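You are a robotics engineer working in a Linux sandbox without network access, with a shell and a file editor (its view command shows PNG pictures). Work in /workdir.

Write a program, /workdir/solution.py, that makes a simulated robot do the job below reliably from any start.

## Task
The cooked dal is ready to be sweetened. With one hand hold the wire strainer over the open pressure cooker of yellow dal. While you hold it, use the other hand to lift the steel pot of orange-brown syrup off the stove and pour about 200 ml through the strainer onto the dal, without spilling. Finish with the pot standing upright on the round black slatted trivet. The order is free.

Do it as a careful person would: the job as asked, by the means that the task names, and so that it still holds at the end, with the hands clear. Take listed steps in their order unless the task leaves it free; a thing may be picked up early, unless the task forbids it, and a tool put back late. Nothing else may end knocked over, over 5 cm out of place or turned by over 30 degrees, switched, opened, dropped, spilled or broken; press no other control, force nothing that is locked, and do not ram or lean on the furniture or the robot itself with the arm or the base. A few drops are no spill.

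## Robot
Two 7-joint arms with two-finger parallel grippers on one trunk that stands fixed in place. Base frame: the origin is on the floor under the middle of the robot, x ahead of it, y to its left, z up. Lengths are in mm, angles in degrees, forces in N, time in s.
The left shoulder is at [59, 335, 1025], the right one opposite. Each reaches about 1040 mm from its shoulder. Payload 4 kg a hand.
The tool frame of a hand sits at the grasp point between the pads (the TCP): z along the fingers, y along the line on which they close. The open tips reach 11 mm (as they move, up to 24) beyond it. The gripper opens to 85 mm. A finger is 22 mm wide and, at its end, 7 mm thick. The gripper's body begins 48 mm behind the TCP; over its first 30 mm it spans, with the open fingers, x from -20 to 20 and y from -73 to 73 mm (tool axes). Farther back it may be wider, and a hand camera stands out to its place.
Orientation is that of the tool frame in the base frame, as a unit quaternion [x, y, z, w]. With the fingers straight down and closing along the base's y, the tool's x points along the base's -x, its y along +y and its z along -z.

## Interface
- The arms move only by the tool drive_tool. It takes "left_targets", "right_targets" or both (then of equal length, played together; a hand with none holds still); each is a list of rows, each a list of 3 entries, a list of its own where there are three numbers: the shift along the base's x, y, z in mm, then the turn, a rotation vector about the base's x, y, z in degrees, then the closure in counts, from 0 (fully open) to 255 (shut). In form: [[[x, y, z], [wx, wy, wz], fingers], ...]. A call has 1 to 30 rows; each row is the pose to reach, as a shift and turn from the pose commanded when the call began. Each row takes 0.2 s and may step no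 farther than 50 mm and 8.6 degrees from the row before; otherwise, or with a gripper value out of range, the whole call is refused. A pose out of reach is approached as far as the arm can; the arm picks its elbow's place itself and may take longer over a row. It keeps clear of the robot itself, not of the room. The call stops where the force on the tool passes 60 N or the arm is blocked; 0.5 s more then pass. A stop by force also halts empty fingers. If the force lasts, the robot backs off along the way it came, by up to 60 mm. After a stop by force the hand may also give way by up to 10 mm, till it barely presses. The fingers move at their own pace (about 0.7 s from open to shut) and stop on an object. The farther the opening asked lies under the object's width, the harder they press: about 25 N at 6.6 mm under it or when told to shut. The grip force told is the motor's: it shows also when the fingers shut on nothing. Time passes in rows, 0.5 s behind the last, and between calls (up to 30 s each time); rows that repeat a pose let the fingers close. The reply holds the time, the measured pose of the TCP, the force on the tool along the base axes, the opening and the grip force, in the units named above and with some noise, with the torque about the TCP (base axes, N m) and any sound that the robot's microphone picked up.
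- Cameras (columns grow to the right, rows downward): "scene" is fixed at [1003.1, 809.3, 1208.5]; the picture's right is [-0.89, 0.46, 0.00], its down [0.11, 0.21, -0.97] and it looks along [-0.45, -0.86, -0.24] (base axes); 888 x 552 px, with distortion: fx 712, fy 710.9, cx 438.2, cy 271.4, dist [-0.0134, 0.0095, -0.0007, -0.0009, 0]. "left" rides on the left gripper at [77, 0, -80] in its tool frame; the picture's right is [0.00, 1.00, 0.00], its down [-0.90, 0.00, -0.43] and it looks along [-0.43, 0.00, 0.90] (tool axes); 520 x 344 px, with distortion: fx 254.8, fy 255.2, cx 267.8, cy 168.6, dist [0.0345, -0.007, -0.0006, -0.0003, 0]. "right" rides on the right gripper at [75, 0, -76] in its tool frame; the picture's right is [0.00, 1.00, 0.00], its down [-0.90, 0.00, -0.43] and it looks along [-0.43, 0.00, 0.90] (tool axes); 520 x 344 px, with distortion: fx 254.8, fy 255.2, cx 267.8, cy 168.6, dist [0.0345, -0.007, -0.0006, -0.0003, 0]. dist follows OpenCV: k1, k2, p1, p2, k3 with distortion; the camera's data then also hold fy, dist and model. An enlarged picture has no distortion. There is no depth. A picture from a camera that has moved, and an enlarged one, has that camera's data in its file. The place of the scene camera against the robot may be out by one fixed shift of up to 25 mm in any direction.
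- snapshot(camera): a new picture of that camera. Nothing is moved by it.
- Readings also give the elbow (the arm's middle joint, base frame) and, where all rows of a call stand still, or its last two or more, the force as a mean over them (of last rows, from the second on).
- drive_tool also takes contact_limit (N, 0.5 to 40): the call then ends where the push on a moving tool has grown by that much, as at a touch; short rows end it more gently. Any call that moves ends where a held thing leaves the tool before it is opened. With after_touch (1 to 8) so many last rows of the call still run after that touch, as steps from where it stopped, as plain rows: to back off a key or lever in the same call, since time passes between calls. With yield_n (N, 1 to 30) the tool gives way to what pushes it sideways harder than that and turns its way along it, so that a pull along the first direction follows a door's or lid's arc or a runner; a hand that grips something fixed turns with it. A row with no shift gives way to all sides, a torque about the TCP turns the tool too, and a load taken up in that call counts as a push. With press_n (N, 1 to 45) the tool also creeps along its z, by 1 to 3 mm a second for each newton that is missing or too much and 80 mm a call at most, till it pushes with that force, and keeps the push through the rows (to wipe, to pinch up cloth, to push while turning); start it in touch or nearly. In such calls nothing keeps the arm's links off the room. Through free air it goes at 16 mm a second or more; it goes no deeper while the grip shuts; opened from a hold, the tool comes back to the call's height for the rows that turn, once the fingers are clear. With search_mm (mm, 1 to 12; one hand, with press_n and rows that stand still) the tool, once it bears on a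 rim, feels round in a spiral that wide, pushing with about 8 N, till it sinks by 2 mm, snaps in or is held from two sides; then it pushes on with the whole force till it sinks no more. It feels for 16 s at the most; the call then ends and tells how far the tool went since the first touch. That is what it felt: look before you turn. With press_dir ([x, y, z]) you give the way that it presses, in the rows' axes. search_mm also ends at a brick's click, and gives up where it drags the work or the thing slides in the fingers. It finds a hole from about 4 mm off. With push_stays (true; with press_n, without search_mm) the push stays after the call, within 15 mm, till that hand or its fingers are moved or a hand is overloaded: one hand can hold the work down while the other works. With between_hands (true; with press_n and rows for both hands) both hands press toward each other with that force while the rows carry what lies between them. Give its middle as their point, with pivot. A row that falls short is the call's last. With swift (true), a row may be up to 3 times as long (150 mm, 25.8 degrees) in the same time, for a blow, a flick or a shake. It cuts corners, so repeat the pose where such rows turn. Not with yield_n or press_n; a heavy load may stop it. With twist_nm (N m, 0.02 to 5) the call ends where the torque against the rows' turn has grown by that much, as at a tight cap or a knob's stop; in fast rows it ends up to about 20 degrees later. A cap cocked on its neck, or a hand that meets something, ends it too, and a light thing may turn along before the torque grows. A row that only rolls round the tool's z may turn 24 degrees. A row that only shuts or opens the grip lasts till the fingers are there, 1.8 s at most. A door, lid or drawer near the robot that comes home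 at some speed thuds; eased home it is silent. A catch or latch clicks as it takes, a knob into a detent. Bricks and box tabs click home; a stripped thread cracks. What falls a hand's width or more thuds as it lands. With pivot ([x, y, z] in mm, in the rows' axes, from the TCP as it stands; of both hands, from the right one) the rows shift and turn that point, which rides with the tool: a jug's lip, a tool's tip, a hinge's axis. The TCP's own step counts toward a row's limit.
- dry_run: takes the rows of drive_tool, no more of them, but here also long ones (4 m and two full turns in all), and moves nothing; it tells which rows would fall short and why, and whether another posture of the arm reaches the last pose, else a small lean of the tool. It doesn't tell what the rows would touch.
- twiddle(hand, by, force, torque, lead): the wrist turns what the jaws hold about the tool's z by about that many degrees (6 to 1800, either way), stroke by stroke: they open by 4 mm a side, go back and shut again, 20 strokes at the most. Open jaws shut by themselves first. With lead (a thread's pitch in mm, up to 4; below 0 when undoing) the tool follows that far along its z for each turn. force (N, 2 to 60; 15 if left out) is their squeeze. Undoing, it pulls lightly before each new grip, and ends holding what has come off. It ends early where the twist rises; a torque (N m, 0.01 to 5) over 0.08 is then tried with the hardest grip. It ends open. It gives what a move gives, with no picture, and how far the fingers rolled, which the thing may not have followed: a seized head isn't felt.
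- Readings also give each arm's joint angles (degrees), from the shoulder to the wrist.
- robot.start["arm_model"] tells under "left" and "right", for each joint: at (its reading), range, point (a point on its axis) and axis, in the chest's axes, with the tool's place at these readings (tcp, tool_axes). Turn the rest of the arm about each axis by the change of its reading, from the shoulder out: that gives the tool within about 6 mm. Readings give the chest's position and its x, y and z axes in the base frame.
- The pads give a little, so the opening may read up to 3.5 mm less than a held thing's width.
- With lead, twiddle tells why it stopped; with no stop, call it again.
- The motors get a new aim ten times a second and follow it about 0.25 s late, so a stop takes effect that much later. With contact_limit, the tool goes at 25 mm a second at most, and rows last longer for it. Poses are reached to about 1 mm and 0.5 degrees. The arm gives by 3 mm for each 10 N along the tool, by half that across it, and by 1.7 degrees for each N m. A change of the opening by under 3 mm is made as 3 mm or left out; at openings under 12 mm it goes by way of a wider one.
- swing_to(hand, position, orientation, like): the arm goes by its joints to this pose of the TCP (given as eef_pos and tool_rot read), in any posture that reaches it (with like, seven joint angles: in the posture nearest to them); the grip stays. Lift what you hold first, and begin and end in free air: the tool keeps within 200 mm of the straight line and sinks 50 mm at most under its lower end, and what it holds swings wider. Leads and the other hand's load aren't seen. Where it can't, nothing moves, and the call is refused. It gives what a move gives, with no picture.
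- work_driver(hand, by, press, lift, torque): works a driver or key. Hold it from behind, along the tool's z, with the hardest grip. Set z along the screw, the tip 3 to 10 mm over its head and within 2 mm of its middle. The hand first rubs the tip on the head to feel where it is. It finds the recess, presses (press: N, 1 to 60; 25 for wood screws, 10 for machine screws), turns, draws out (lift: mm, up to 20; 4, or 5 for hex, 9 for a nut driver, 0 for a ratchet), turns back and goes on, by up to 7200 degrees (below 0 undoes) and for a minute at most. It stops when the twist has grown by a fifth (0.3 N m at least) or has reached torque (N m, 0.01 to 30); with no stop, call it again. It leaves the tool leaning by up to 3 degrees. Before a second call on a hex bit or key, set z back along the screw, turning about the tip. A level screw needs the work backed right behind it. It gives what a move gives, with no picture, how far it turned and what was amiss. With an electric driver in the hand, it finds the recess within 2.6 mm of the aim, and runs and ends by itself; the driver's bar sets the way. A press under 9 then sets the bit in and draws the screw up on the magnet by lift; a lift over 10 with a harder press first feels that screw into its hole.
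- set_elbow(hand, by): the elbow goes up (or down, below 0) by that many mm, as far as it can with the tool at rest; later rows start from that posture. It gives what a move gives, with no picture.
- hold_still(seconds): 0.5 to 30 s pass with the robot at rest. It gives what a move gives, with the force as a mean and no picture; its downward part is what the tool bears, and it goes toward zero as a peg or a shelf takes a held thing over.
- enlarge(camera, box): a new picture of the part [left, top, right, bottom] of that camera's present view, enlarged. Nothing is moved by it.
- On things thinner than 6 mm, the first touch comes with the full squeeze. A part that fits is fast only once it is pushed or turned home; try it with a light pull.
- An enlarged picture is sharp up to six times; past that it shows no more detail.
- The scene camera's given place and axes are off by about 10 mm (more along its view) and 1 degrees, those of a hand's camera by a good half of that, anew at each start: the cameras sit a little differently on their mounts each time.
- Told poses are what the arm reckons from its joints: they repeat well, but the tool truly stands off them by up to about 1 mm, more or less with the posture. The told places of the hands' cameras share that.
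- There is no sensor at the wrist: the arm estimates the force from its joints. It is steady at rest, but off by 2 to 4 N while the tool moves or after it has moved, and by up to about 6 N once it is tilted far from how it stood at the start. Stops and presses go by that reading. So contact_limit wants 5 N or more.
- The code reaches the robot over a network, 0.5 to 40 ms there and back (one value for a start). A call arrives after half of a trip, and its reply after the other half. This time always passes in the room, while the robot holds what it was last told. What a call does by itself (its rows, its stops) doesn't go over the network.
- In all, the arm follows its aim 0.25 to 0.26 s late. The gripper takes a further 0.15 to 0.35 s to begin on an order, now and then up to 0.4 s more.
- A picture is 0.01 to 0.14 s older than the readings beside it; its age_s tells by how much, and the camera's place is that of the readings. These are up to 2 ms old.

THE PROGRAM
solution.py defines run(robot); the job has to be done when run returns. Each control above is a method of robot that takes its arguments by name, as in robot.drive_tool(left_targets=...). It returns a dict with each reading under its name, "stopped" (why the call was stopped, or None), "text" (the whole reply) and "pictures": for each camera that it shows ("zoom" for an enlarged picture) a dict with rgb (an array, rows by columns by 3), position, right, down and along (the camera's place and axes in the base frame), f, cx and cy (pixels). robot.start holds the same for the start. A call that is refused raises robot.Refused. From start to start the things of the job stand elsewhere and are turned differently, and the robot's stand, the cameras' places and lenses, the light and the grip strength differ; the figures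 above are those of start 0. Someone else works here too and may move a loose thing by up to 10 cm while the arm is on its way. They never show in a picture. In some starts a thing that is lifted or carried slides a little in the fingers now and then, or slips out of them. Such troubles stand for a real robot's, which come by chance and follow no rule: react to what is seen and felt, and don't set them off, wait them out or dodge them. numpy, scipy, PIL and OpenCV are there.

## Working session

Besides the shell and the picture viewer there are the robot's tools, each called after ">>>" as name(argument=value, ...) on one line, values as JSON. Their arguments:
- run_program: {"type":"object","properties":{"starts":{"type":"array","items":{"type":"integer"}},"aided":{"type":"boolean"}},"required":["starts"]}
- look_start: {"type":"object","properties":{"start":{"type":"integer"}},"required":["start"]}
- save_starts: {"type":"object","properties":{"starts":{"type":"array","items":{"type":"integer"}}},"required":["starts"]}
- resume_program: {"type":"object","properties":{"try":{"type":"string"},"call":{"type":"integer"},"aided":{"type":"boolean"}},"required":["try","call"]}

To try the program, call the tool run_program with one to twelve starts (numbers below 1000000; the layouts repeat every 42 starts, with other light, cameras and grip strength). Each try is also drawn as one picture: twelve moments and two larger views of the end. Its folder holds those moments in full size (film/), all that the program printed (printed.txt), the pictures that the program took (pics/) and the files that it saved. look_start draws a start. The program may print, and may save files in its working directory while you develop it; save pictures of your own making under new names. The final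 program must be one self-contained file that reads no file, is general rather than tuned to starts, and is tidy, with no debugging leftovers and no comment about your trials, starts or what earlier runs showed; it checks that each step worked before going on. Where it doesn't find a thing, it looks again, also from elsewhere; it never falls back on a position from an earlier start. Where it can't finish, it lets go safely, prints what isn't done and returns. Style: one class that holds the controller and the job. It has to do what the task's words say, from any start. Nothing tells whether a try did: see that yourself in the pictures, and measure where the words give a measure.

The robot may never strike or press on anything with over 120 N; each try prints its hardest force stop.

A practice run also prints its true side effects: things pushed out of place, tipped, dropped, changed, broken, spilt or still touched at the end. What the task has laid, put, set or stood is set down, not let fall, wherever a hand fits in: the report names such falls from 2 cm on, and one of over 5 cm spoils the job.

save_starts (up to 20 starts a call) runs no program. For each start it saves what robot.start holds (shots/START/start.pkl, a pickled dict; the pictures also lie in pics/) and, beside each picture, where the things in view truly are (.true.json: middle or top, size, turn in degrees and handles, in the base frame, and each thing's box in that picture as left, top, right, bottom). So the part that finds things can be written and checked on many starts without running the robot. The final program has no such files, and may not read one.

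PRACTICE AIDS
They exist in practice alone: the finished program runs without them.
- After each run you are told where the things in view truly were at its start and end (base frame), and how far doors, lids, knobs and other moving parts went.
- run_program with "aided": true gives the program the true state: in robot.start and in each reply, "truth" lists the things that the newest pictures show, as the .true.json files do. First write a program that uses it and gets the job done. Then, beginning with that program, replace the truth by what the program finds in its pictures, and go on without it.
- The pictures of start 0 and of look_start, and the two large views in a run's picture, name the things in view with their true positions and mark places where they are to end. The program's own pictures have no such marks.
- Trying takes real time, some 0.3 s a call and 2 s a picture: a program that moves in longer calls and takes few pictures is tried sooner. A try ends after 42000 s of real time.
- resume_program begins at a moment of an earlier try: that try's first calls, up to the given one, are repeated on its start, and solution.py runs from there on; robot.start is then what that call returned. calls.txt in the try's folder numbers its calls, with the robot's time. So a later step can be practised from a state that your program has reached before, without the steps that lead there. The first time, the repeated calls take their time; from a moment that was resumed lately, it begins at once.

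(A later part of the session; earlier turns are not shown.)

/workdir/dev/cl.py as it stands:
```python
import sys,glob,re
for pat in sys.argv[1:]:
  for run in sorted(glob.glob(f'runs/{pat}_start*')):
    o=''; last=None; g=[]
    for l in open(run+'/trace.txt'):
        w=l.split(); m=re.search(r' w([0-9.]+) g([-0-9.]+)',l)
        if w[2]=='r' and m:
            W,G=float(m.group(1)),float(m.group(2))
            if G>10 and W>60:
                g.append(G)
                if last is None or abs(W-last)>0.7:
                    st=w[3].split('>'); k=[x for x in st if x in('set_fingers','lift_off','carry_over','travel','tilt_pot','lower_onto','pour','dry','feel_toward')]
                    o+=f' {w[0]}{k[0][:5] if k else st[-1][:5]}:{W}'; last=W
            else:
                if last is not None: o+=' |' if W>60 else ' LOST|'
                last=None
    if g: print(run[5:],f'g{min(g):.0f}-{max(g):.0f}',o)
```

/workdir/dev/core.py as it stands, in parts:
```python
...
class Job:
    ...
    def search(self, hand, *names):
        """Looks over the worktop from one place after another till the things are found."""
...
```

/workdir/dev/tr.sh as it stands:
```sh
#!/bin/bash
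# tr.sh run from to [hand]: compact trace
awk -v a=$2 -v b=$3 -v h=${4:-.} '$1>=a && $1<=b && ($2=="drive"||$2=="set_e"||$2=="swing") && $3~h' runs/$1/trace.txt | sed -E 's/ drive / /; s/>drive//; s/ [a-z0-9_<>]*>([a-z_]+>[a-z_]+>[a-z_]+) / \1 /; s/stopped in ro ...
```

>>> run_program(starts=[12,14,25,34,13,39,0,24,5,60,81,27], aided=true)

```text
start 12: the program ran to its end; ended at 136 s after 82 calls; force stops 0; side effects: spilled 214 ml or g; something was spilt; picture: runs/023_start12/film.png
truly, at the start (base frame, mm): wire strainer middle [404.0, 182.0, 824.0], turned 85.0 degrees; steel pot middle [819.0, 50.0, 982.0], turned -90.0 degrees; pressure cooker middle [544.0, -309.0, 858.0], turned -104.0 degrees; trivet middle [591.0, 182.0, 808.0], turned -152.0 degrees; left burner knob middle [670.0, -10.0, 855.0], turned to 0.0 degrees (shut 0.0, open 170.0)
truly, at the end (base frame, mm): wire strainer middle [404.0, 182.0, 824.0], turned 85.0 degrees; steel pot middle [810.0, 44.0, 982.0], turned -90.0 degrees; pressure cooker middle [544.0, -309.0, 858.0], turned -104.0 degrees; trivet middle [591.0, 182.0, 808.0], turned -152.0 degrees; burner head middle [819.0, 50.0, 918.0], turned -90.0 degrees; pan support middle [821.0, 47.0, 924.0], turned -90.0 degrees; left burner knob middle [670.0, -10.0, 855.0], turned to 0.0 degrees (shut 0.0, open 170.0); rear burner knob middle [670.0, -175.0, 855.0], turned to 0.0 degrees (shut 0.0, open 170.0); burner head middle [925.0, -175.0, 918.0], turned -90.0 degrees; pan support middle [925.0, -176.0, 924.0], turned -90.0 degrees; serving spoon middle [501.0, 697.0, 810.0], turned -91.0 degrees; burner head middle [819.0, -400.0, 918.0], turned -90.0 degrees; pan support middle [819.0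, -400.0, 924.0], turned -90.0 degrees
truly, parts that move: left burner knob turns from 0 (shut) to 170 (open) degrees: 0 at the start, 0 to 0 on the way, 0 at the end; rear burner knob turns from 0 (shut) to 170 (open) degrees: 0 at the start, 0 to 0 on the way, 0 at the end; right burner knob turns from 0 (shut) to 170 (open) degrees: 0 at the start, 0 to 0 on the way, 0 at the end; tongs arm turns from 0 (shut) to 32 (open) degrees: 9 at the start, 9 to 9 on the way, 9 at the end
CAL 485.0479026915741 224.4720067472351

start 14: the program ran to its end; ended at 131 s after 80 calls; force stops 0; side effects: spilled 205 ml or g; something was spilt; picture: runs/023_start14/film.png
truly, at the start (base frame, mm): wire strainer middle [410.0, 132.0, 824.0], turned -90.0 degrees; steel pot middle [819.0, 50.0, 982.0], turned -90.0 degrees; pressure cooker middle [500.0, -164.0, 858.0], turned -90.0 degrees; trivet middle [592.0, 321.0, 808.0], turned 26.0 degrees; left burner knob middle [670.0, -10.0, 855.0], turned to 0.0 degrees (shut 0.0, open 170.0); rear burner knob middle [670.0, -175.0, 855.0], turned to 0.0 degrees (shut 0.0, open 170.0)
truly, at the end (base frame, mm): wire strainer middle [410.0, 132.0, 824.0], turned -90.0 degrees; steel pot middle [810.0, 44.0, 982.0], turned -91.0 degrees; pressure cooker middle [500.0, -164.0, 858.0], turned -90.0 degrees; trivet middle [592.0, 321.0, 808.0], turned 26.0 degrees; burner head middle [819.0, 50.0, 918.0], turned -90.0 degrees; pan support middle [821.0, 47.0, 924.0], turned -90.0 degrees; left burner knob middle [670.0, -10.0, 855.0], turned to 0.0 degrees (shut 0.0, open 170.0); rear burner knob middle [670.0, -175.0, 855.0], turned to 0.0 degrees (shut 0.0, open 170.0); burner head middle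 [925.0, -175.0, 918.0], turned -90.0 degrees; pan support middle [925.0, -176.0, 924.0], turned -90.0 degrees; right burner knob middle [670.0, -340.0, 855.0], turned to 0.0 degrees (shut 0.0, open 170.0); serving spoon middle [501.0, 697.0, 810.0], turned -91.0 degrees; burner head middle [819.0, -400.0, 918.0], turned -90.0 degrees; pan support middle [819.0, -400.0, 924.0], turned -90.0 degrees
truly, parts that move: left burner knob turns from 0 (shut) to 170 (open) degrees: 0 at the start, 0 to 0 on the way, 0 at the end; rear burner knob turns from 0 (shut) to 170 (open) degrees: 0 at the start, 0 to 0 on the way, 0 at the end; right burner knob turns from 0 (shut) to 170 (open) degrees: 0 at the start, 0 to 0 on the way, 0 at the end; tongs arm turns from 0 (shut) to 32 (open) degrees: 9 at the start, 9 to 9 on the way, 9 at the end
CAL 485.0479026915741 390.8638439165118

start 25: the program ran to its end; ended at 130 s after 80 calls; force stops 0; side effects: spilled 203 ml or g; something was spilt; picture: runs/023_start25/film.png
truly, at the start (base frame, mm): wire strainer middle [460.0, 82.0, 824.0], turned -90.0 degrees; steel pot middle [869.0, 0.0, 982.0], turned -90.0 degrees; pressure cooker middle [550.0, -214.0, 858.0], turned -90.0 degrees; trivet middle [642.0, 361.0, 808.0], turned -64.0 degrees
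truly, at the end (base frame, mm): wire strainer middle [460.0, 82.0, 824.0], turned -90.0 degrees; steel pot middle [860.0, -5.0, 982.0], turned -90.0 degrees; pressure cooker middle [550.0, -214.0, 858.0], turned -90.0 degrees; trivet middle [642.0, 361.0, 808.0], turned -64.0 degrees; burner head middle [869.0, 0.0, 918.0], turned -90.0 degrees; pan support middle [871.0, -2.0, 924.0], turned -90.0 degrees; left burner knob middle [720.0, -60.0, 855.0], turned to 0.0 degrees (shut 0.0, open 170.0); rear burner knob middle [720.0, -225.0, 855.0], turned to 0.0 degrees (shut 0.0, open 170.0); burner head middle [975.0, -225.0, 918.0], turned -90.0 degrees; pan support middle [975.0, -226.0, 924.0], turned -90.0 degrees; serving spoon middle [551.0, 647.0, 810.0], turned -91.0 degrees; right burner knob middle [720.0, -390.0, 855.0], turned to 0.0 degrees (shut 0.0, open 170.0)
truly, parts that move: rear burner knob turns from 0 (shut) to 170 (open) degrees: 0 at the start, 0 to 0 on the way, 0 at the end; right burner knob turns from 0 (shut) to 170 (open) degrees: 0 at the start, 0 to 0 on the way, 0 at the end; left burner knob turns from 0 (shut) to 170 (open) degrees: 0 at the start, 0 to 0 on the way, 0 at the end; tongs arm turns from 0 (shut) to 32 (open) degrees: 9 at the start, 9 to 9 on the way, 9 at the end
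CAL 494.4663085690802 252.72722437975378

start 34: the program ran to its end; ended at 591 s after 330 calls; force stops 0; side effects: strainer was pushed out of place; picture: runs/023_start34/film.png
truly, at the start (base frame, mm): wire strainer middle [484.0, 20.0, 824.0], turned 135.0 degrees; steel pot middle [869.0, 0.0, 982.0], turned -90.0 degrees; pressure cooker middle [560.0, -377.0, 858.0], turned -86.0 degrees; trivet middle [635.0, 302.0, 808.0], turned -155.0 degrees
truly, at the end (base frame, mm): wire strainer middle [429.0, 28.0, 807.0], turned -172.0 degrees; steel pot middle [638.0, 303.0, 852.0], turned -66.0 degrees; pressure cooker middle [560.0, -377.0, 858.0], turned -86.0 degrees; trivet middle [635.0, 302.0, 808.0], turned -155.0 degrees; serving spoon middle [551.0, 647.0, 810.0], turned -91.0 degrees; pot tongs middle [814.0, 267.0, 805.0], turned -82.0 degrees; tongs arm middle [833.0, 255.0, 807.0], turned to 9.0 degrees (shut 0.0, open 32.0); burner head middle [869.0, 0.0, 918.0], turned -90.0 degrees; pan support middle [870.0, -3.0, 924.0], turned -90.0 degrees
truly, parts that move: rear burner knob turns from 0 (shut) to 170 (open) degrees: 0 at the start, 0 to 0 on the way, 0 at the end; right burner knob turns from 0 (shut) to 170 (open) degrees: 0 at the start, 0 to 0 on the way, 0 at the end; left burner knob turns from 0 (shut) to 170 (open) degrees: 0 at the start, 0 to 0 on the way, 0 at the end; tongs arm turns from 0 (shut) to 32 (open) degrees: 9 at the start, 9 to 9 on the way, 9 at the end
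Trouble: the strainer slipped out of the fingers.
Trouble: the left arm cannot get to [354.  18. 875.].
Trouble: the left arm cannot get to [354.  18. 875.].
Trouble: the left arm cannot get to [359.  19. 878.].
Trouble: the left arm cannot get to [359.  19. 878.].
Trouble: the left arm cannot get to [359.  19. 877.].
Trouble: the left arm cannot get to [360.  19. 878.].
Trouble: the left arm cannot get to [354.  18. 875.].
Trouble: the left arm cannot get to [355.  18. 875.].
Trouble: the left arm cannot get to [359.  19. 878.].
Trouble: the left arm cannot get to [354.  18. 875.].
Trouble: the left arm cannot get to [359.  19. 877.].
Poured about 0 ml.
Not done: pouring the syrup.
Not done: putting the strainer back.

start 13: the program ran to its end; ended at 332 s after 186 calls; force stops 0; side effects: none; picture: runs/023_start13/film.png
truly, at the start (base frame, mm): wire strainer middle [525.0, 126.0, 824.0], turned -90.0 degrees; steel pot middle [919.0, 0.0, 982.0], turned -90.0 degrees; pressure cooker middle [539.0, -311.0, 858.0], turned -93.0 degrees; trivet middle [687.0, 322.0, 808.0], turned -86.0 degrees; left burner knob middle [770.0, -60.0, 855.0], turned to 0.0 degrees (shut 0.0, open 170.0); rear burner knob middle [770.0, -225.0, 855.0], turned to 0.0 degrees (shut 0.0, open 170.0)
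truly, at the end (base frame, mm): wire strainer middle [525.0, 126.0, 824.0], turned -89.0 degrees; steel pot middle [691.0, 322.0, 852.0], turned -90.0 degrees; pressure cooker middle [539.0, -311.0, 858.0], turned -93.0 degrees; trivet middle [687.0, 322.0, 808.0], turned -86.0 degrees; left burner knob middle [770.0, -60.0, 855.0], turned to 0.0 degrees (shut 0.0, open 170.0); rear burner knob middle [770.0, -225.0, 855.0], turned to 0.0 degrees (shut 0.0, open 170.0); burner head middle [919.0, 0.0, 918.0], turned -90.0 degrees; pan support middle [920.0, -2.0, 924.0], turned -90.0 degrees; right burner knob middle [770.0, -390.0, 855.0], turned to 0.0 degrees (shut 0.0, open 170.0); pot tongs middle [864.0, 267.0, 805.0], turned -82.0 degrees; tongs arm middle [883.0, 255.0, 807.0], turned to 9.0 degrees (shut 0.0, open 32.0); burner head middle [1025.0, -225.0, 918.0], turned -90.0 degrees; pan support middle [1025.0, -226.0, 924.0], turned -90.0 degrees
truly, parts that move: left burner knob turns from 0 (shut) to 170 (open) degrees: 0 at the start, 0 to 0 on the way, 0 at the end; rear burner knob turns from 0 (shut) to 170 (open) degrees: 0 at the start, 0 to 0 on the way, 0 at the end; right burner knob turns from 0 (shut) to 170 (open) degrees: 0 at the start, 0 to 0 on the way, 0 at the end; tongs arm turns from 0 (shut) to 32 (open) degrees: 9 at the start, 9 to 9 on the way, 9 at the end
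Trouble: the strainer is no longer where it was.
Poured about 251 ml.

start 39: the program ran to its end; ended at 455 s after 256 calls; force stops 0; side effects: spilled 206 ml or g; pan support left was pushed out of place; something was spilt; picture: runs/023_start39/film.png
truly, at the start (base frame, mm): wire strainer middle [510.0, 132.0, 824.0], turned -90.0 degrees; steel pot middle [919.0, 50.0, 982.0], turned -90.0 degrees; pressure cooker middle [604.0, -306.0, 858.0], turned -89.0 degrees; trivet middle [681.0, 381.0, 808.0], turned -21.0 degrees
truly, at the end (base frame, mm): wire strainer middle [510.0, 136.0, 824.0], turned -91.0 degrees; steel pot middle [699.0, 77.0, 850.0], turned -56.0 degrees; pressure cooker middle [604.0, -306.0, 858.0], turned -89.0 degrees; trivet middle [681.0, 381.0, 808.0], turned -21.0 degrees; left burner knob middle [770.0, -10.0, 855.0], turned to 0.2 degrees (shut 0.0, open 170.0); burner head middle [919.0, 50.0, 918.0], turned -90.0 degrees; pan support middle [935.0, 52.0, 925.0], turned -12.0 degrees; rear burner knob middle [770.0, -175.0, 855.0], turned to 0.0 degrees (shut 0.0, open 170.0); pot tongs middle [864.0, 317.0, 805.0], turned -82.0 degrees; tongs arm middle [883.0, 305.0, 807.0], turned to 9.0 degrees (shut 0.0, open 32.0); right burner knob middle [770.0, -340.0, 855.0], turned to 0.0 degrees (shut 0.0, open 170.0)
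truly, parts that move: left burner knob turns from 0 (shut) to 170 (open) degrees: 0 at the start, 0 to 0.2 on the way, 0.2 at the end; rear burner knob turns from 0 (shut) to 170 (open) degrees: 0 at the start, 0 to 0 on the way, 0 at the end; right burner knob turns from 0 (shut) to 170 (open) degrees: 0 at the start, 0 to 0 on the way, 0 at the end; tongs arm turns from 0 (shut) to 32 (open) degrees: 9 at the start, 9 to 9 on the way, 9 at the end
Trouble: the strainer slipped out of the fingers.
Trouble: the pot slipped out of the fingers.
Trouble: cannot find the pot.
Trouble: cannot find the pot.
Trouble: cannot find the pot.
STOP watchdog

start 0: the program ran to its end; ended at 310 s after 172 calls; force stops 0; side effects: none; picture: runs/023_start0/film.png
truly, at the start (base frame, mm): wire strainer middle [507.0, 272.0, 824.0], turned -95.0 degrees; steel pot middle [919.0, 50.0, 982.0], turned -90.0 degrees; pressure cooker middle [585.0, -170.0, 858.0], turned 97.0 degrees; trivet middle [695.0, 188.0, 808.0], turned -85.0 degrees
truly, at the end (base frame, mm): wire strainer middle [507.0, 273.0, 824.0], turned -96.0 degrees; steel pot middle [680.0, 197.0, 852.0], turned -105.0 degrees; pressure cooker middle [585.0, -170.0, 858.0], turned 97.0 degrees; trivet middle [695.0, 188.0, 808.0], turned -85.0 degrees; left burner knob middle [770.0, -10.0, 855.0], turned to 0.0 degrees (shut 0.0, open 170.0); rear burner knob middle [770.0, -175.0, 855.0], turned to 0.0 degrees (shut 0.0, open 170.0); burner head middle [919.0, 50.0, 918.0], turned -90.0 degrees; pan support middle [920.0, 48.0, 924.0], turned -90.0 degrees; pot tongs middle [864.0, 317.0, 805.0], turned -82.0 degrees; tongs arm middle [883.0, 305.0, 807.0], turned to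 9.0 degrees (shut 0.0, open 32.0)
truly, parts that move: left burner knob turns from 0 (shut) to 170 (open) degrees: 0 at the start, 0 to 0 on the way, 0 at the end; rear burner knob turns from 0 (shut) to 170 (open) degrees: 0 at the start, 0 to 0 on the way, 0 at the end; right burner knob turns from 0 (shut) to 170 (open) degrees: 0 at the start, 0 to 0 on the way, 0 at the end; tongs arm turns from 0 (shut) to 32 (open) degrees: 9 at the start, 9 to 9 on the way, 9 at the end
Poured about 261 ml.

start 24: the program ran to its end; ended at 331 s after 192 calls; force stops 0; side effects: none; picture: runs/023_start24/film.png
truly, at the start (base frame, mm): wire strainer middle [410.0, 132.0, 824.0], turned -90.0 degrees; steel pot middle [819.0, 50.0, 982.0], turned -90.0 degrees; pressure cooker middle [500.0, -164.0, 858.0], turned -90.0 degrees; trivet middle [577.0, 162.0, 808.0], turned 169.0 degrees; left burner knob middle [670.0, -10.0, 855.0], turned to 0.0 degrees (shut 0.0, open 170.0); rear burner knob middle [670.0, -175.0, 855.0], turned to 0.0 degrees (shut 0.0, open 170.0)
truly, at the end (base frame, mm): wire strainer middle [410.0, 131.0, 824.0], turned -90.0 degrees; steel pot middle [570.0, 164.0, 852.0], turned -123.0 degrees; pressure cooker middle [500.0, -164.0, 858.0], turned -90.0 degrees; trivet middle [577.0, 162.0, 808.0], turned 169.0 degrees; rear burner knob middle [670.0, -175.0, 855.0], turned to 0.0 degrees (shut 0.0, open 170.0); left burner knob middle [670.0, -10.0, 855.0], turned to 0.0 degrees (shut 0.0, open 170.0); right burner knob middle [670.0, -340.0, 855.0], turned to 0.0 degrees (shut 0.0, open 170.0); pot tongs middle [764.0, 317.0, 805.0], turned -82.0 degrees; burner head middle [819.0, 50.0, 918.0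], turned -90.0 degrees; pan support middle [821.0, 48.0, 924.0], turned -90.0 degrees; tongs arm middle [783.0, 305.0, 807.0], turned to 9.0 degrees (shut 0.0, open 32.0)
truly, parts that move: left burner knob turns from 0 (shut) to 170 (open) degrees: 0 at the start, 0 to 0 on the way, 0 at the end; rear burner knob turns from 0 (shut) to 170 (open) degrees: 0 at the start, 0 to 0 on the way, 0 at the end; right burner knob turns from 0 (shut) to 170 (open) degrees: 0 at the start, 0 to 0 on the way, 0 at the end; tongs arm turns from 0 (shut) to 32 (open) degrees: 9 at the start, 9 to 9 on the way, 9 at the end
Trouble: the strainer was not between the fingers.
Trouble: the strainer has turned in the fingers.
Poured about 223 ml.

start 5: the program ran to its end; ended at 455 s after 255 calls; force stops 0; side effects: none; picture: runs/023_start5/film.png
truly, at the start (base frame, mm): wire strainer middle [460.0, 32.0, 824.0], turned -90.0 degrees; steel pot middle [869.0, -50.0, 982.0], turned -90.0 degrees; pressure cooker middle [550.0, -264.0, 858.0], turned -90.0 degrees; trivet middle [642.0, 251.0, 808.0], turned 77.0 degrees; left burner knob middle [720.0, -110.0, 855.0], turned to 0.0 degrees (shut 0.0, open 170.0); rear burner knob middle [720.0, -275.0, 855.0], turned to 0.0 degrees (shut 0.0, open 170.0)
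truly, at the end (base frame, mm): wire strainer middle [459.0, 32.0, 824.0], turned -90.0 degrees; steel pot middle [644.0, 250.0, 852.0], turned -75.0 degrees; pressure cooker middle [550.0, -264.0, 858.0], turned -90.0 degrees; trivet middle [642.0, 251.0, 808.0], turned 77.0 degrees; serving spoon middle [551.0, 597.0, 810.0], turned -91.0 degrees; pot tongs middle [814.0, 217.0, 805.0], turned -82.0 degrees; tongs arm middle [833.0, 205.0, 807.0], turned to 9.0 degrees (shut 0.0, open 32.0); left burner knob middle [720.0, -110.0, 855.0], turned to 0.0 degrees (shut 0.0, open 170.0); burner head middle [869.0, -50.0, 918.0], turned -90.0 degrees; steel plate middle [770.0, 685.0, 810.0], turned -90.0 degrees; pan support middle [870.0, -53.0, 924.0], turned -90.0 degrees; small steel bowl middle [860.0, 455.0, 819.0], turned -90.0 degrees
truly, parts that move: left burner knob turns from 0 (shut) to 170 (open) degrees: 0 at the start, 0 to 0 on the way, 0 at the end; rear burner knob turns from 0 (shut) to 170 (open) degrees: 0 at the start, 0 to 0 on the way, 0 at the end; tongs arm turns from 0 (shut) to 32 (open) degrees: 9 at the start, 9 to 9 on the way, 9 at the end; right burner knob turns from 0 (shut) to 170 (open) degrees: 0 at the start, 0 to 0 on the way, 0 at the end
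Trouble: the strainer is no longer where it was.
Trouble: the strainer has turned in the fingers.
Trouble: the strainer slipped out of the fingers.
Trouble: the strainer did not lie as before.
Poured about 223 ml.

start 60: the program ran to its end; ended at 298 s after 176 calls; force stops 0; side effects: none; picture: runs/023_start60/film.png
truly, at the start (base frame, mm): wire strainer middle [460.0, 82.0, 824.0], turned -90.0 degrees; steel pot middle [869.0, 0.0, 982.0], turned -90.0 degrees; pressure cooker middle [601.0, -313.0, 858.0], turned -76.0 degrees; trivet middle [632.0, 264.0, 808.0], turned -3.0 degrees; rear burner knob middle [720.0, -225.0, 855.0], turned to 0.0 degrees (shut 0.0, open 170.0); left burner knob middle [720.0, -60.0, 855.0], turned to 0.0 degrees (shut 0.0, open 170.0)
truly, at the end (base frame, mm): wire strainer middle [459.0, 84.0, 824.0], turned -90.0 degrees; steel pot middle [634.0, 263.0, 852.0], turned -80.0 degrees; pressure cooker middle [601.0, -313.0, 858.0], turned -76.0 degrees; trivet middle [632.0, 264.0, 808.0], turned -3.0 degrees; serving spoon middle [551.0, 647.0, 810.0], turned -91.0 degrees; left burner knob middle [720.0, -60.0, 855.0], turned to 0.0 degrees (shut 0.0, open 170.0); pot tongs middle [814.0, 267.0, 805.0], turned -82.0 degrees; burner head middle [869.0, 0.0, 918.0], turned -90.0 degrees; pan support middle [870.0, -2.0, 924.0], turned -90.0 degrees; tongs arm middle [833.0, 255.0, 807.0], turned to 9.0 degrees (shut 0.0, open 32.0)
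truly, parts that move: rear burner knob turns from 0 (shut) to 170 (open) degrees: 0 at the start, 0 to 0 on the way, 0 at the end; left burner knob turns from 0 (shut) to 170 (open) degrees: 0 at the start, 0 to 0 on the way, 0 at the end; right burner knob turns from 0 (shut) to 170 (open) degrees: 0 at the start, 0 to 0 on the way, 0 at the end; tongs arm turns from 0 (shut) to 32 (open) degrees: 9 at the start, 9 to 9 on the way, 9 at the end
Trouble: the trivet is no longer where it was.
Poured about 201 ml.

start 81: the program ran to its end; ended at 389 s after 224 calls; force stops 0; side effects: none; picture: runs/023_start81/film.png
truly, at the start (base frame, mm): wire strainer middle [510.0, 132.0, 824.0], turned -90.0 degrees; steel pot middle [919.0, 50.0, 982.0], turned -90.0 degrees; pressure cooker middle [604.0, -305.0, 858.0], turned -89.0 degrees; trivet middle [681.0, 381.0, 808.0], turned -21.0 degrees
truly, at the end (base frame, mm): wire strainer middle [510.0, 134.0, 824.0], turned -90.0 degrees; steel pot middle [682.0, 382.0, 852.0], turned -94.0 degrees; pressure cooker middle [604.0, -305.0, 858.0], turned -89.0 degrees; trivet middle [681.0, 381.0, 808.0], turned -21.0 degrees; left burner knob middle [770.0, -10.0, 855.0], turned to 0.0 degrees (shut 0.0, open 170.0); rear burner knob middle [770.0, -175.0, 855.0], turned to 0.0 degrees (shut 0.0, open 170.0); burner head middle [919.0, 50.0, 918.0], turned -90.0 degrees; pan support middle [921.0, 48.0, 924.0], turned -90.0 degrees; right burner knob middle [770.0, -340.0, 855.0], turned to 0.0 degrees (shut 0.0, open 170.0); pot tongs middle [864.0, 317.0, 805.0], turned -82.0 degrees; tongs arm middle [883.0, 305.0, 807.0], turned to 9.0 degrees (shut 0.0, open 32.0); burner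 head middle [1025.0, -175.0, 918.0], turned -90.0 degrees; pan support middle [1025.0, -176.0, 924.0], turned -90.0 degrees
truly, parts that move: left burner knob turns from 0 (shut) to 170 (open) degrees: 0 at the start, 0 to 0 on the way, 0 at the end; rear burner knob turns from 0 (shut) to 170 (open) degrees: 0 at the start, 0 to 0 on the way, 0 at the end; right burner knob turns from 0 (shut) to 170 (open) degrees: 0 at the start, 0 to 0 on the way, 0 at the end; tongs arm turns from 0 (shut) to 32 (open) degrees: 9 at the start, 9 to 9 on the way, 9 at the end
Trouble: the strainer slipped out of the fingers.
Trouble: the trivet is no longer where it was.
Trouble: the trivet is no longer where it was.
Poured about 226 ml.

start 27: the program ran to its end; ended at 265 s after 159 calls; force stops 0; side effects: none; picture: runs/023_start27/film.png
truly, at the start (base frame, mm): wire strainer middle [510.0, 132.0, 824.0], turned -90.0 degrees; steel pot middle [919.0, 50.0, 982.0], turned -90.0 degrees; pressure cooker middle [600.0, -164.0, 858.0], turned -90.0 degrees; trivet middle [691.0, 182.0, 808.0], turned -58.0 degrees; left burner knob middle [770.0, -10.0, 855.0], turned to 0.0 degrees (shut 0.0, open 170.0); rear burner knob middle [770.0, -175.0, 855.0], turned to 0.0 degrees (shut 0.0, open 170.0)
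truly, at the end (base frame, mm): wire strainer middle [510.0, 132.0, 824.0], turned -90.0 degrees; steel pot middle [673.0, 194.0, 852.0], turned -104.0 degrees; pressure cooker middle [600.0, -164.0, 858.0], turned -90.0 degrees; trivet middle [691.0, 182.0, 808.0], turned -58.0 degrees; left burner knob middle [770.0, -10.0, 855.0], turned to 0.0 degrees (shut 0.0, open 170.0); right burner knob middle [770.0, -340.0, 855.0], turned to 0.0 degrees (shut 0.0, open 170.0); burner head middle [919.0, 50.0, 918.0], turned -90.0 degrees; pan support middle [921.0, 47.0, 924.0], turned -90.0 degrees; pot tongs middle [864.0, 317.0, 805.0], turned -82.0 degrees; tongs arm middle [883.0, 305.0, 807.0], turned to 9.0 degrees (shut 0.0, open 32.0)
truly, parts that move: left burner knob turns from 0 (shut) to 170 (open) degrees: 0 at the start, 0 to 0 on the way, 0 at the end; rear burner knob turns from 0 (shut) to 170 (open) degrees: 0 at the start, 0 to 0 on the way, 0 at the end; right burner knob turns from 0 (shut) to 170 (open) degrees: 0 at the start, 0 to 0 on the way, 0 at the end; tongs arm turns from 0 (shut) to 32 (open) degrees: 9 at the start, 9 to 9 on the way, 9 at the end
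Poured about 226 ml.
```

```bash
cd /workdir; cp dev/solution_v6.py solution.py; python3 dev/cl.py 023; grep -v MARK runs/023_start39/log.txt | sed -n 14,70p | sed -E 's/\| stra err.*//' | cut -c1-170
```

```text
023_start0 g23-24  54set_f:72.0 58carry:73.3 87pour:72.3 127carry:71.5 |
023_start12 g39-40  26set_f:72.7 |
023_start13 g18-20  69set_f:72.6 |
023_start14 g38-39  26set_f:72.3 |
023_start24 g18-21  75set_f:71.9 81carry:73.2 |
023_start25 g35-36  26set_f:72.0 |
023_start27 g34-35  54set_f:72.0 |
023_start39 g22-23  81set_f:72.0 87carry:73.1 |
023_start5 g20-21  106set_f:72.4 |
023_start60 g34-41  54set_f:72.4 59carry:69.2 116carry:66.8 |
023_start81 g37-44  81set_f:72.5 86carry:70.8 142carry:69.2 |
[63 t124 r198] still True 0.90 
[66 t127 r203] still True 0.63 
[69 t131 r210] seat True q0.94 tip1.1 off0.4 d1.4mm [-0.4  1. ] w14.0 g23 
[70 t139 r221] plan heading 60 handle 100
[74 t154 r253] seat True q0.98 tip4.3 off0.6 d7.5mm [-0.1 -5.3] w14.0 g23 
[77 t159 r263] still True 0.81 | pot err [-3.1 -1.  -0.3] yaw 0 tilt 0.0/0
[80 t163 r270] still True 0.94 | pot err [-3.2 -1.1 -1.1] yaw 0 tilt 0.0/0
[83 t169 r284] seat True q0.76 tip1.5 off0.6 d2.0mm [ 0.1 -1.5] w72.0 g22 | pot err [-3.5 -0.2 -1.6] yaw 0 tilt 0.8/0
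[86 t178 r770] seat True q0.79 tip0.8 off0.9 d1.2mm [-0.1  0.7] w72.0 g22 | pot err [ -4.6  -6.4 -13.5] yaw 0 tilt 6.6/7
[88 t184 r1188] seat True q1.00 tip1.0 off5.4 d5.2mm [0.  1.8] w73.1 g22 | pot err [ -7.8  -1.  -14. ] yaw 0 tilt 6.8/7
[90 t190 r1518] seat True q0.87 tip1.8 off3.8 d3.5mm [0.  0.8] w73.1 g22 | pot err [ -3.1  -3.6 -10.9] yaw 0 tilt 6.3/7
[92 t195 r1786] seat True q0.90 tip1.1 off5.1 d3.4mm [-0.  -0.7] w73.1 g22 | pot err [-10.   -2.1 -20.3] yaw 0 tilt 10.5/10
[94 t201 r2035] seat True q0.81 tip1.6 off5.1 d0.8mm [-0.   0.5] w73.1 g23 | pot err [ -4.2  -6.2 -11.8] yaw 0 tilt 6.0/6
[96 t207 r2304] seat True q0.93 tip1.1 off5.1 d0.7mm [-0.  -0.5] w73.1 g23 | pot err [ -8.5  -1.2 -18.2] yaw 0 tilt 8.9/9
[96 t207 r2304] plan heading 50 handle 100
[99 t215 r2633] seat True q0.93 tip1.9 off5.0 d0.9mm [-0.   0.8] w73.1 g22 | pot err [ -5.3  -6.1 -17.7] yaw 0 tilt 8.3/9
[100 t215 r2637] seat True q0.98 tip4.3 off0.7 d0.2mm [-0.1 -0. ] w14.0 g23 
[102 t220 r2833] seat True q0.88 tip3.0 off0.7 d1.9mm [0.  1.4] w14.0 g23 
[103 t220 r2837] still True 0.81 | cook err [0.2 3.9 1.5] yaw -1 tilt 0.0/0
[105 t222 r2925] seat True q0.93 tip2.0 off5.0 d0.1mm [0.  0.1] w73.1 g22 | pot err [ -5.1  -6.3 -19. ] yaw 0 tilt 8.6/9
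[106 t222 r2928] seat True q0.83 tip7.3 off0.7 d6.2mm [ 0.  -4.4] w14.0 g24 
[111 t227 r3080] peek tilt26 F[ -0.6   0.4 -10.4] L[-0.2 -1.5 -0.5] | pot err [  8.1   9.2 -43.6] yaw 0 tilt 25.5/25 
[112 t227 r3084] seat True q0.95 tip0.9 off5.3 d1.5mm [ 0.1 -1.1] w73.1 g22 | pot err [  8.1   8.7 -41.2] yaw 0 tilt 24.4/25
[113 t227 r3091] seat True q0.85 tip7.4 off0.7 d0.2mm [ 0.  -0.1] w14.0 g24 
[117 t231 r3368] peek tilt37 F[-0.6  0.7 -9.7] L[ 0.1 -1.5  0. ] | pot err [ 12.6  14.2 -59.9] yaw 0 tilt 36.7/37 
[118 t231 r3375] seat True q1.00 tip0.6 off5.2 d0.2mm [-0.  -0.2] w73.1 g22 | pot err [ 12.5  14.2 -59.8] yaw 0 tilt 36.5/37
[122 t233 r3569] peek tilt40 F[ 0.   1.1 -8.9] L[ 0.  -1.5  0. ] | pot err [ 13.8  15.4 -63.9] yaw 0 tilt 40.0/41 
[126 t236 r3909] peek wait F[-0.3  0.7 -7.9] L[-0.1 -1.5 -0.1] | pot err [ 13.6  16.2 -64.2] yaw 0 tilt 40.0/41 
[130 t240 r4308] peek tilt0 F[-0.6  1.1 -6.2] L[-0.1 -1.6  0.4] | pot err [-2.7 -3.2 -1.5] yaw 0 tilt 0.4/1 
[134 t242 r4521] peek wait F[-0.3  0.7 -6.2] L[-0.1 -1.6  0.4] | pot err [-1.2 -3.6 -1.9] yaw 0 tilt 0.5/1 
[137 t246 r4834] seat True q0.83 tip7.4 off0.7 d0.1mm [0.  0.1] w14.0 g24 
[142 t262 r6489] seat True q0.98 tip10.1 off0.7 d3.7mm [-0.1 -2.7] w14.0 g24 
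[144 t265 r6760] seat True q0.98 tip11.0 off0.8 d1.3mm [-0.1 -0.9] w14.0 g24 
[152 t278 r8104] find 
[154 t281 r8408] seat True q0.90 tip1.8 off4.9 d1.5mm [-0.1  1.2] w73.1 g22 | pot err [ -5.3  -6.1 -17.6] yaw 0 tilt 8.4/9
[157 t289 r9283] seat True q0.93 tip0.3 off4.6 d1.8mm [ 0.1 -1.5] w72.8 g22 | pot err [-10.   -1.5 -21.3] yaw 0 tilt 11.1/11
[173 t325 r12093] cal | pot err [-0.7 -1.   1.2] yaw 0 tilt 0.2/0
[173 t325 r12093] gauge 246
[177 t336 r12805] still True 0.87 | pot err [-3.1  0.7  1.9] yaw 0 tilt 0.0/0
[180 t339 r13045] still True 0.56 | pot err [-3.2  0.7  2.1] yaw 0 tilt 0.0/0
[183 t344 r13422] seat True q0.21 tip2.5 off2.7 d4.3mm [-0.6  2.5] w15.7 g24 | pot err [-2.5  1.8 -2.3] yaw 0 tilt 2.4/2
[186 t350 r13772] still True 0.96 | triv err [ 0.4  4.8 -0.7] yaw 0 tilt 0.0/0
[187 t350 r13778] seat True q0.46 tip2.6 off2.8 d0.1mm [-0.  0.] w15.7 g24 | pot err [-2.8  1.7 -2.5] yaw 0 tilt 2.4/2
[189 t354 r14083] seat True q0.92 tip2.5 off3.0 d0.3mm [-0.1 -0.1] w15.7 g24 | pot err [-3.6 -0.1  1.9] yaw 0 tilt 0.1/0
[191 t356 r14238] seat True q0.94 tip2.5 off2.9 d0.1mm [ 0. -0.] w15.7 g24 | pot err [-3.9  0.3  3.1] yaw 0 tilt 0.2/0
[192 t356 r14244] still True 0.75 | triv err [ 0.6  5.  -0.6] yaw 0 tilt 0.0/0
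[197 t368 r15208] TROUBLE f>set_pot_down>follow_trivet>stand_back>carry_over>travel>pass_by>move>drive>check_loads the pot slipped out of the fingers
[215 t394 r17650] TROUBLE f>pinch_pot>find_anew>find>find>search cannot find the pot
[229 t413 r19377] TROUBLE f>pinch_pot>find_anew>find>find>search cannot find the pot
[243 t435 r21351] TROUBLE f>pinch_pot>find_anew>find>find>search cannot find the pot
```

```bash
cd /workdir; grep -v MARK runs/023_start34/log.txt | sed -n 5,16p | cut -c1-170; dev/tr.sh 023_start34 40 72 l
```

```text
[29 t54 r88] cal | stra err [ 0.4 -0.8 -1.6] yaw -0 tilt 0.0/0
[32 t59 r97] find | triv err [ 1.4  0.6 -2. ] yaw 0 tilt 0.0/0
[36 t68 r108] still True 0.91 | stra err [ 1.2 -1.3 -1.4] yaw -1 tilt 0.0/0
[39 t72 r117] still True 0.87 | stra err [ 1.1 -1.1 -1.5] yaw -1 tilt 0.0/0
[42 t75 r123] seat True q1.00 tip0.2 off0.3 d0.4mm [-0.2  0. ] w13.7 g20 | stra err [ 0.9 -0.6 -1.6] yaw -1 tilt 0.3/0
[43 t84 r134] plan heading 50 handle 100
[44 t85 r138] TROUBLE clamp_pot>f>clamp_pot>make_way>lift_to>pass_by>move>drive>check_loads the strainer slipped out of the fingers
[50 t103 r174] find | stra err [-10.5  -0.6 -39.3] yaw -0 tilt 14.0/22
[58 t116 r203] cal | stra err [-13.6  -1.7 -30.3] yaw -0 tilt 22.1/22
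[67 t127 r223] TROUBLE f>take_strainer>take>move the left arm cannot get to [354.  18. 875.]
[73 t142 r259] find | stra err [-11.1  -2.1 -34.5] yaw 0 tilt 14.0/22
[81 t155 r288] cal | stra err [-13.2  -1.7 -31.1] yaw -0 tilt 21.9/22
40 l take_strainer>take>set_fingers n4 t73 real2 p[469 35 853. ] q[30 29 -3 118 -23 10 -145] w13 g19 F[0 -0 1] 
41 l f>take_strainer>lift_off n6 t75 real2 p[469 36. 877] q[32 26 0 116 -22 15 -147] w13 g19 F[-0 0. -0] 
44 l lift_to>pm n11 t85 real3 p[469 35 963] q[39 17 8 109 -16 31 -153] w0 g16 F[0. -1 1] ST 6 (left hand): the held thing left the tool
47 l lift_to>pm n4 t95 real3 p[469 35 1088] q[42 9 11 94 -10 53 -161] w0 g16 F[-0 0. -0] 
48 l find>rise>set_fingers n1 t97 real2 p[470 35 1088] q[42 9 11 94 -10 53 -161] w85 g0 F[-0 0. 1] 
49 l find>pm n24 t102 real8 p[422 64 1098] q[24 5 -13 96 1 59 0] w85 g0 F[0 0 0] 
51 l calibrate>pm n4 t105 real3 p[372 50 1019] q[31 8 -16 105 8 54 -19] w85 g0 F[0 0 1] 
53 l calibrate>pm n7 t108 real4 p[285 -1 973] q[88 21 1 114 48 64 -115] w85 g0 F[1 1 1] 
55 l calibrate>pm n12 t112 real6 p[424 165. 972] q[-2 21 6 113 131 -66 -64] w85 g0 F[-0 0 2] 
57 l calibrate>pm n10 t116 real6 p[433 89 1037] q[19 18 -3 89 163 -72 -55] w85 g0 F[-1 0 0] 
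59 l lift_to>pm n3 t117 real2 p[434 90 1089] q[19 16 -2 82 164 -81 -57] w85 g0 F[-1 -0 -0] 
60 l take>pm n9 t120 real5 p[353 18 1087] q[137 38 102 106 173 -52 -48] w55 g0 F[1. 1 1. ] 
61 set_e l take>pass_by>raise_elbow n0 t121 real3 p[353 18 1087] q[137 38 102 106 173 -52 -48] w55 g0 F[1. 1 0] 
62 l take_strainer>take>move n12 t122 real2 p[353 18. 1048. ] q[136 38 95 111 175 -46 -53] w55 g0 F[-0 -0 2] 
63 set_e l take>move>raise_elbow n0 t123 real1 p[353 17 1048] q[136 38 95 111 175 -46 -53] w55 g0 F[-0 -0 2] 
64 l take_strainer>take>move n10 t124 real1 p[353 17 1048] q[136 38 95 111 175 -46 -53] w55 g0 F[-0 -0 2] 
65 set_e l take>move>raise_elbow n0 t125 real1 p[353 17 1048] q[136 38 95 111 175 -46 -53] w55 g0 F[-0 -0 3. ] 
66 l take_strainer>take>move n10 t126 real1 p[353 17 1048] q[136 38 95 111 175 -46 -53] w55 g0 F[-0 -0 3. ] 
67 set_e l take>move>raise_elbow n0 t126 real1 p[353 17 1048] q[136 38 95 111 175 -46 -53] w55 g0 F[-0 -0 2] 
68 l lift_to>pm n2 t127 real4 p[353 18 1088] q[137 38 101 106 174 -52 -49] w55 g0 F[0 0 -0] 
69 set_e l lift_to>pass_by>raise_elbow n0 t128 real5 p[353 18 1088] q[137 38 101 106 174 -52 -49] w55 g0 F[0 0 -0] 
70 l find>rise>set_fingers n1 t129 real2 p[353 18 1088] q[137 38 101 106 174 -52 -49] w85 g0 F[0 0 -0] 
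71 swing l find>rise>swing_to n0 t139 real16 p[445 439. 1128] q[-15 12 2 78 0 90 1] w85 g0 F[1 0 -0] 
72 l find>pm n10 t142 real5 p[388 49 1104] q[19 9 -26 88 5 73 -5] w85 g0 F[0 1. -0] 
```

```bash
cd /workdir; dev/tr.sh 023_start39 181 197 l; echo; grep -v MARK runs/023_start60/log.txt | tail -16 | cut -c1-150;  echo; grep -v MARK runs/023_start81/log.txt | tail -24 | cut -c1-150
```

```text
181 l pinch_pot>take>set_fingers n4 t341 real144 p[838 17 1005] q[21 54 7 40 -19 51 64] w16 g22 F[0 -2. 2] 
182 l f>pinch_pot>lift_off n8 t344 real229 p[824 22 1031] q[21 51 7 42 -18 52 64] w15 g24 F[0. 0 -4. ] 
188 l travel>pm n18 t353 real301 p[613 349 1030] q[-23 18 -8 101 -40 39 118] w15 g24 F[0 -2 -2] 
190 l f>set_pot_down>move n8 t356 real150 p[611 349. 917] q[-31 30 -20 111 -55 21 140] w15 g23 F[1 -1 -2] 
193 l set_pot_down>lower_onto>move n5 t357 real111 p[613 348 884] q[-35 35 -25 112 -59 15 147] w15 g23 F[0 -1 -3. ] 
194 l set_pot_down>lower_onto>feel_toward n8 t359 real154 p[614 349 881] q[-35 35 -26 114 -68 14 157] w15 g23 F[0 -1 0] ST 5 (left hand): the force on the tool changed by
195 l set_pot_down>lower_onto>feel_toward n7 t361 real108 p[613 348 880] q[-36 36 -28 114 -69 11 159] w15 g24 F[-0 -1 0] ST 4 (left hand): the force on the tool changed b
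196 l carry_over>pm n10 t363 real179 p[612 348 1052] q[-21 17 -5 98 -38 43 115] w15 g24 F[1 -0 -4] 
197 l travel>pm n19 t368 real411 p[848 19 1054] q[21 55 9 30 -17 58 61] w3 g20 F[-5 2 1] 

[136 t237 r9228] still True 0.84 | pot err [-0.6  0.9  1.8] yaw 0 tilt 0.0/0
[139 t241 r9516] still True 0.94 | pot err [-0.7  1.4  2.1] yaw 0 tilt 0.0/0
[142 t246 r9879] seat True q0.90 tip0.5 off1.2 d1.5mm [0.2 0.5] w16.0 g42 | pot err [-0.2  1.5  0.4] yaw 0 tilt 0.7/1
[144 t249 r10156] still True 0.90 | triv err [-0.1 -1.4 -1.4] yaw 0 tilt 0.0/0
[145 t249 r10161] seat True q0.91 tip0.6 off1.2 d0.1mm [-0.   0.1] w16.0 g41 | pot err [0.1 1.4 1.1] yaw 0 tilt 0.7/1
[147 t254 r10544] seat True q0.94 tip4.3 off5.0 d8.9mm [1.2 3.5] w15.2 g42 | pot err [-0.7  2.  -4.9] yaw 0 tilt 3.5/3
[149 t256 r10710] seat True q0.99 tip4.1 off5.7 d0.6mm [-0.  -0.2] w15.2 g42 | pot err [-1.2  0.8  0.7] yaw 0 tilt 0.0/0
[150 t256 r10714] still True 0.49 | triv err [ 0.3 -1.7 -1.4] yaw 0 tilt 0.0/0
[158 t272 r11895] find | triv err [ 0.2 -0.9 -1.4] yaw 0 tilt 0.0/0
[160 t275 r12098] TROUBLE f>set_pot_down the trivet is no longer where it was
[162 t278 r12341] still True 0.89 | triv err [ 0.4 -1.4 -1.4] yaw 0 tilt 0.0/0
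[163 t278 r12345] seat True q0.99 tip7.5 off8.3 d7.1mm [1.7 3. ] w15.2 g42 | pot err [ 0.1  2.6 -5.1] yaw 0 tilt 3.5/3
[165 t282 r12696] seat False q1.00 tip9.9 off11.1 d5.6mm [1.3 2.1] w14.8 g42 | pot err [ 0.1  1.3 -3. ] yaw 0 tilt 2.4/2
[167 t285 r12897] seat False q0.98 tip9.9 off11.3 d0.2mm [-0. -0.] w14.8 g42 | pot err [-1.4  0.4  2. ] yaw 0 tilt 0.4/0
[168 t285 r12902] still True 0.50 | triv err [-0.  -1.  -1.4] yaw 0 tilt 0.0/0
[175 t297 r13685] ontrivet 0.99 [ 1.1  0.2 76.6] tilt 0.3 | pot err [-1.9 -0.4  2.5] yaw 0 tilt 1.0/0 | triv err [-0.  -1.  -1.4] yaw 0 tilt 0.0/0

[159 t280 r8496] gauge 272
[163 t289 r9162] still True 0.82 | pot err [-0.4 -0.3  2.2] yaw 0 tilt 0.1/0
[166 t292 r9449] still True 0.58 | pot err [0.3 0.1 2.5] yaw 0 tilt 0.1/0
[169 t297 r9828] seat True q0.28 tip3.7 off1.1 d4.9mm [-2.4  2.8] w15.5 g45 | pot err [ 0.9  0.8 -3.1] yaw 0 tilt 3.7/1
[171 t300 r10115] still True 0.87 | triv err [ 0.8  3.2 -3.1] yaw 0 tilt 0.0/0
[172 t300 r10119] seat True q0.45 tip3.7 off1.8 d0.5mm [-0.3 -0.2] w15.5 g45 | pot err [ 1.   0.1 -4.1] yaw 0 tilt 3.7/1
[174 t305 r10451] seat True q0.88 tip0.5 off1.7 d4.5mm [ 2.3 -2.3] w15.5 g45 | pot err [-0.7 -1.5 -5.1] yaw 0 tilt 3.4/3
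[176 t308 r10674] seat True q0.94 tip0.6 off1.8 d0.5mm [0.1 0.2] w15.5 g44 | pot err [-0.4  0.2  1.9] yaw 0 tilt 0.3/0
[177 t308 r10677] still True 0.56 | triv err [ 1.2  3.9 -3. ] yaw 0 tilt 0.0/0
[185 t323 r11833] find | triv err [-0.   2.  -1.6] yaw 0 tilt 0.0/0
[187 t328 r12232] TROUBLE f>set_pot_down the trivet is no longer where it was
[189 t332 r12515] still True 0.95 | triv err [ 0.9  5.4 -1.4] yaw 0 tilt 0.0/0
[190 t332 r12519] seat True q0.37 tip6.5 off0.9 d9.0mm [-1.4  5.7] w15.5 g45 | pot err [-0.5  1.2 -5.1] yaw 0 tilt 5.9/2
[192 t337 r12814] seat True q0.86 tip3.2 off1.8 d3.6mm [ 1.  -3.2] w15.5 g45 | pot err [-3.1 -0.8 -4. ] yaw 0 tilt 3.1/3
[194 t339 r12955] seat True q0.35 tip4.4 off1.1 d1.3mm [1.  1.3] w15.5 g45 | pot err [-1.5  0.4  2.5] yaw 0 tilt 1.6/1
[195 t339 r12962] still True 0.67 | triv err [ 0.3  1.9 -1.6] yaw 0 tilt 0.0/0
[204 t357 r14137] find | triv err [-0.1  1.7 -2.3] yaw 0 tilt 0.0/0
[206 t362 r14456] TROUBLE f>set_pot_down the trivet is no longer where it was
[208 t366 r14699] still True 0.82 | triv err [ 1.4  3.1 -2.3] yaw 0 tilt 0.0/0
[209 t366 r14703] seat True q0.33 tip8.0 off2.5 d6.0mm [-2.   3.4] w15.5 g44 | pot err [-1.7  1.  -3.3] yaw 0 tilt 3.7/1
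[211 t370 r14981] seat True q0.83 tip5.2 off4.8 d2.5mm [ 0.5 -2.8] w15.5 g44 | pot err [-2.6 -0.5 -2.9] yaw 0 tilt 2.4/3
[213 t372 r15120] seat True q0.93 tip5.2 off6.7 d2.0mm [0.4 0.1] w15.5 g44 | pot err [-1. -0.  2.] yaw 0 tilt 0.2/0
[214 t372 r15123] still True 0.54 | triv err [ 0.   3.3 -2.2] yaw 0 tilt 0.0/0
[223 t388 r16139] ontrivet 0.94 [ 1.1 -1.5 76.9] tilt 0.4 | pot err [-1.6  0.4  2.8] yaw 0 tilt 0.1/0 | triv err [ 0.   3.3 -2.2] yaw 0 tilt 0.0/0
```

```bash
cd /workdir; python3 - <<'E'
import glob,re
for run in sorted(glob.glob('runs/02[123]_start*')):
    o=''
    for l in open(run+'/trace.txt'):
        w=l.split()
        if 'lower_onto' in w[3] and w[1]=='drive':
            p=list(map(float,re.search(r' p\[([^]]*)\]',l).group(1).split())); F=list(map(float,re.search(r' F\[([^]]*)\]',l).group(1).split()))
            kind='T' if 'set_pot' in w[3] else 'B' if 'return_pot' in w[3] else 'S'
            if '>move>' in w[3]: z0=p[2]; o+=f' | {kind}{w[2]} F{F[2]:.0f}'
            else: o+=f" {z0-p[2]:.1f}{'*' if 'stopped' in l else ''}(F{F[2]:.0f})"
    print(run[5:],o)
E
grep -h "force on the tool changed" runs/023_start39/trace.txt | cut -c150-420
```

```text
021_start0  | Sl F-1 10.8(F3) | Br F-4 | Br F-1
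021_start11  | Sl F2 11.1(F5) | Br F-8 12.2*(F-3)
021_start13  | Sl F-1 10.6(F3) | Br F-6 15.6(F-1)
021_start25  | Sl F1 11.3(F1) | Br F-7 13.2(F-3) | Tl F-9 8.9*(F-6)
021_start3  | Sl F0 14.0(F1) | Br F-11 13.3*(F-4) | Tr F-7 9.4*(F-5)
021_start31  | Sl F0 9.7(F3) | Br F-10 12.7(F-6) | Tl F-7 7.8*(F-2)
021_start34  | Sl F2 12.1(F3) | Br F-7 13.0(F-3)
021_start50  | Sl F-1 11.2(F-0) | Br F-8 12.6(F-3)
021_start60 
021_start81  | Sl F0 11.8(F2) | Br F-6 13.4(F-4)
022_start0  | Sl F-1 9.7(F4) | Br F-4 13.5(F1) | Tl F-7 8.1*(F-3)
022_start11  | Sl F0 10.0(F3) | Br F-7 12.6*(F-3) | Tr F-5 10.6*(F-1)
022_start13  | Sl F-1 10.7(F2) | Br F-3 12.9(F2) | Tl F-6 8.6*(F-5)
022_start28  | Sl F-1 8.3(F6) | Br F-8 15.1(F-1) | Tr F-6 8.8*(F-3)
022_start3  | Sl F1 12.3(F0) | Br F-4 11.6(F-0) | Tr F-5 9.9*(F-1)
022_start34 
022_start50  | Sl F-0 12.6(F3) | Br F-5 13.5(F-0) | Tr F-6 10.5*(F-2)
022_start60  | Sl F1 9.0(F6) | Sl F1 10.9(F1) | Br F-7 13.6(F-4) | Tr F-8 9.0*(F-4)
022_start81  | Sl F1 11.4(F4) | Br F-5 14.4(F1) | Tl F-4 8.3*(F-1)
022_start9  | Sl F-1 10.5(F1) | Br F4 13.7*(F8) | Tr F-3 9.0*(F-0)
023_start0  | Sl F1 11.6(F1) | Br F0 13.5(F5) | Tl F-5 9.1*(F-1)
023_start12  | Br F-2 12.9(F5)
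023_start13  | Sl F-2 10.0(F3) | Br F-2 14.5(F4) | Tl F-7 8.8*(F-4)
023_start14  | Br F-6 14.1(F-1)
023_start24  | Br F-8 13.5(F-2) | Tl F-7 9.0*(F-5)
023_start25  | Br F-5 13.1(F0)
023_start27  | Sl F0 8.8(F4) | Br F-8 14.1*(F-2) | Tl F-4 9.1*(F0)
023_start34  | Tr F-8 10.7*(F-4)
023_start39  | Sl F-1 13.0(F-1) | Br F-8 15.2(F-4) | Tl F-3 3.4*(F0) 4.5*(F0)
023_start5  | Sl F0 11.0(F2) | Br F-5 13.3(F1) | Tr F-3 7.8*(F-0)
023_start60  | Sl F1 12.3(F4) | Br F-8 13.5(F-1) | Tr F-5 3.3*(F-4) 2.2*(F-3) | Tr F-6 8.2*(F-4)
023_start81  | Sl F0 9.8(F4) | Br F-5 12.5(F1) | Tl F-5 5.9*(F-2) 5.9*(F-1) | Tl F-6 4.1*(F-2) 4.0*(F-2) | Tl F-5 6.5*(F-2) 6.7*(F-2)
.3  0.2] stopped in row 5 (left hand): the force on the tool changed by as much as was asked; the commanded pose now lies on the row's line, as far along as the tool got
.7  0.4] stopped in row 4 (left hand): the force on the tool changed by as much as was asked; the commanded pose now lies on the row's line, as far along as the tool got
```

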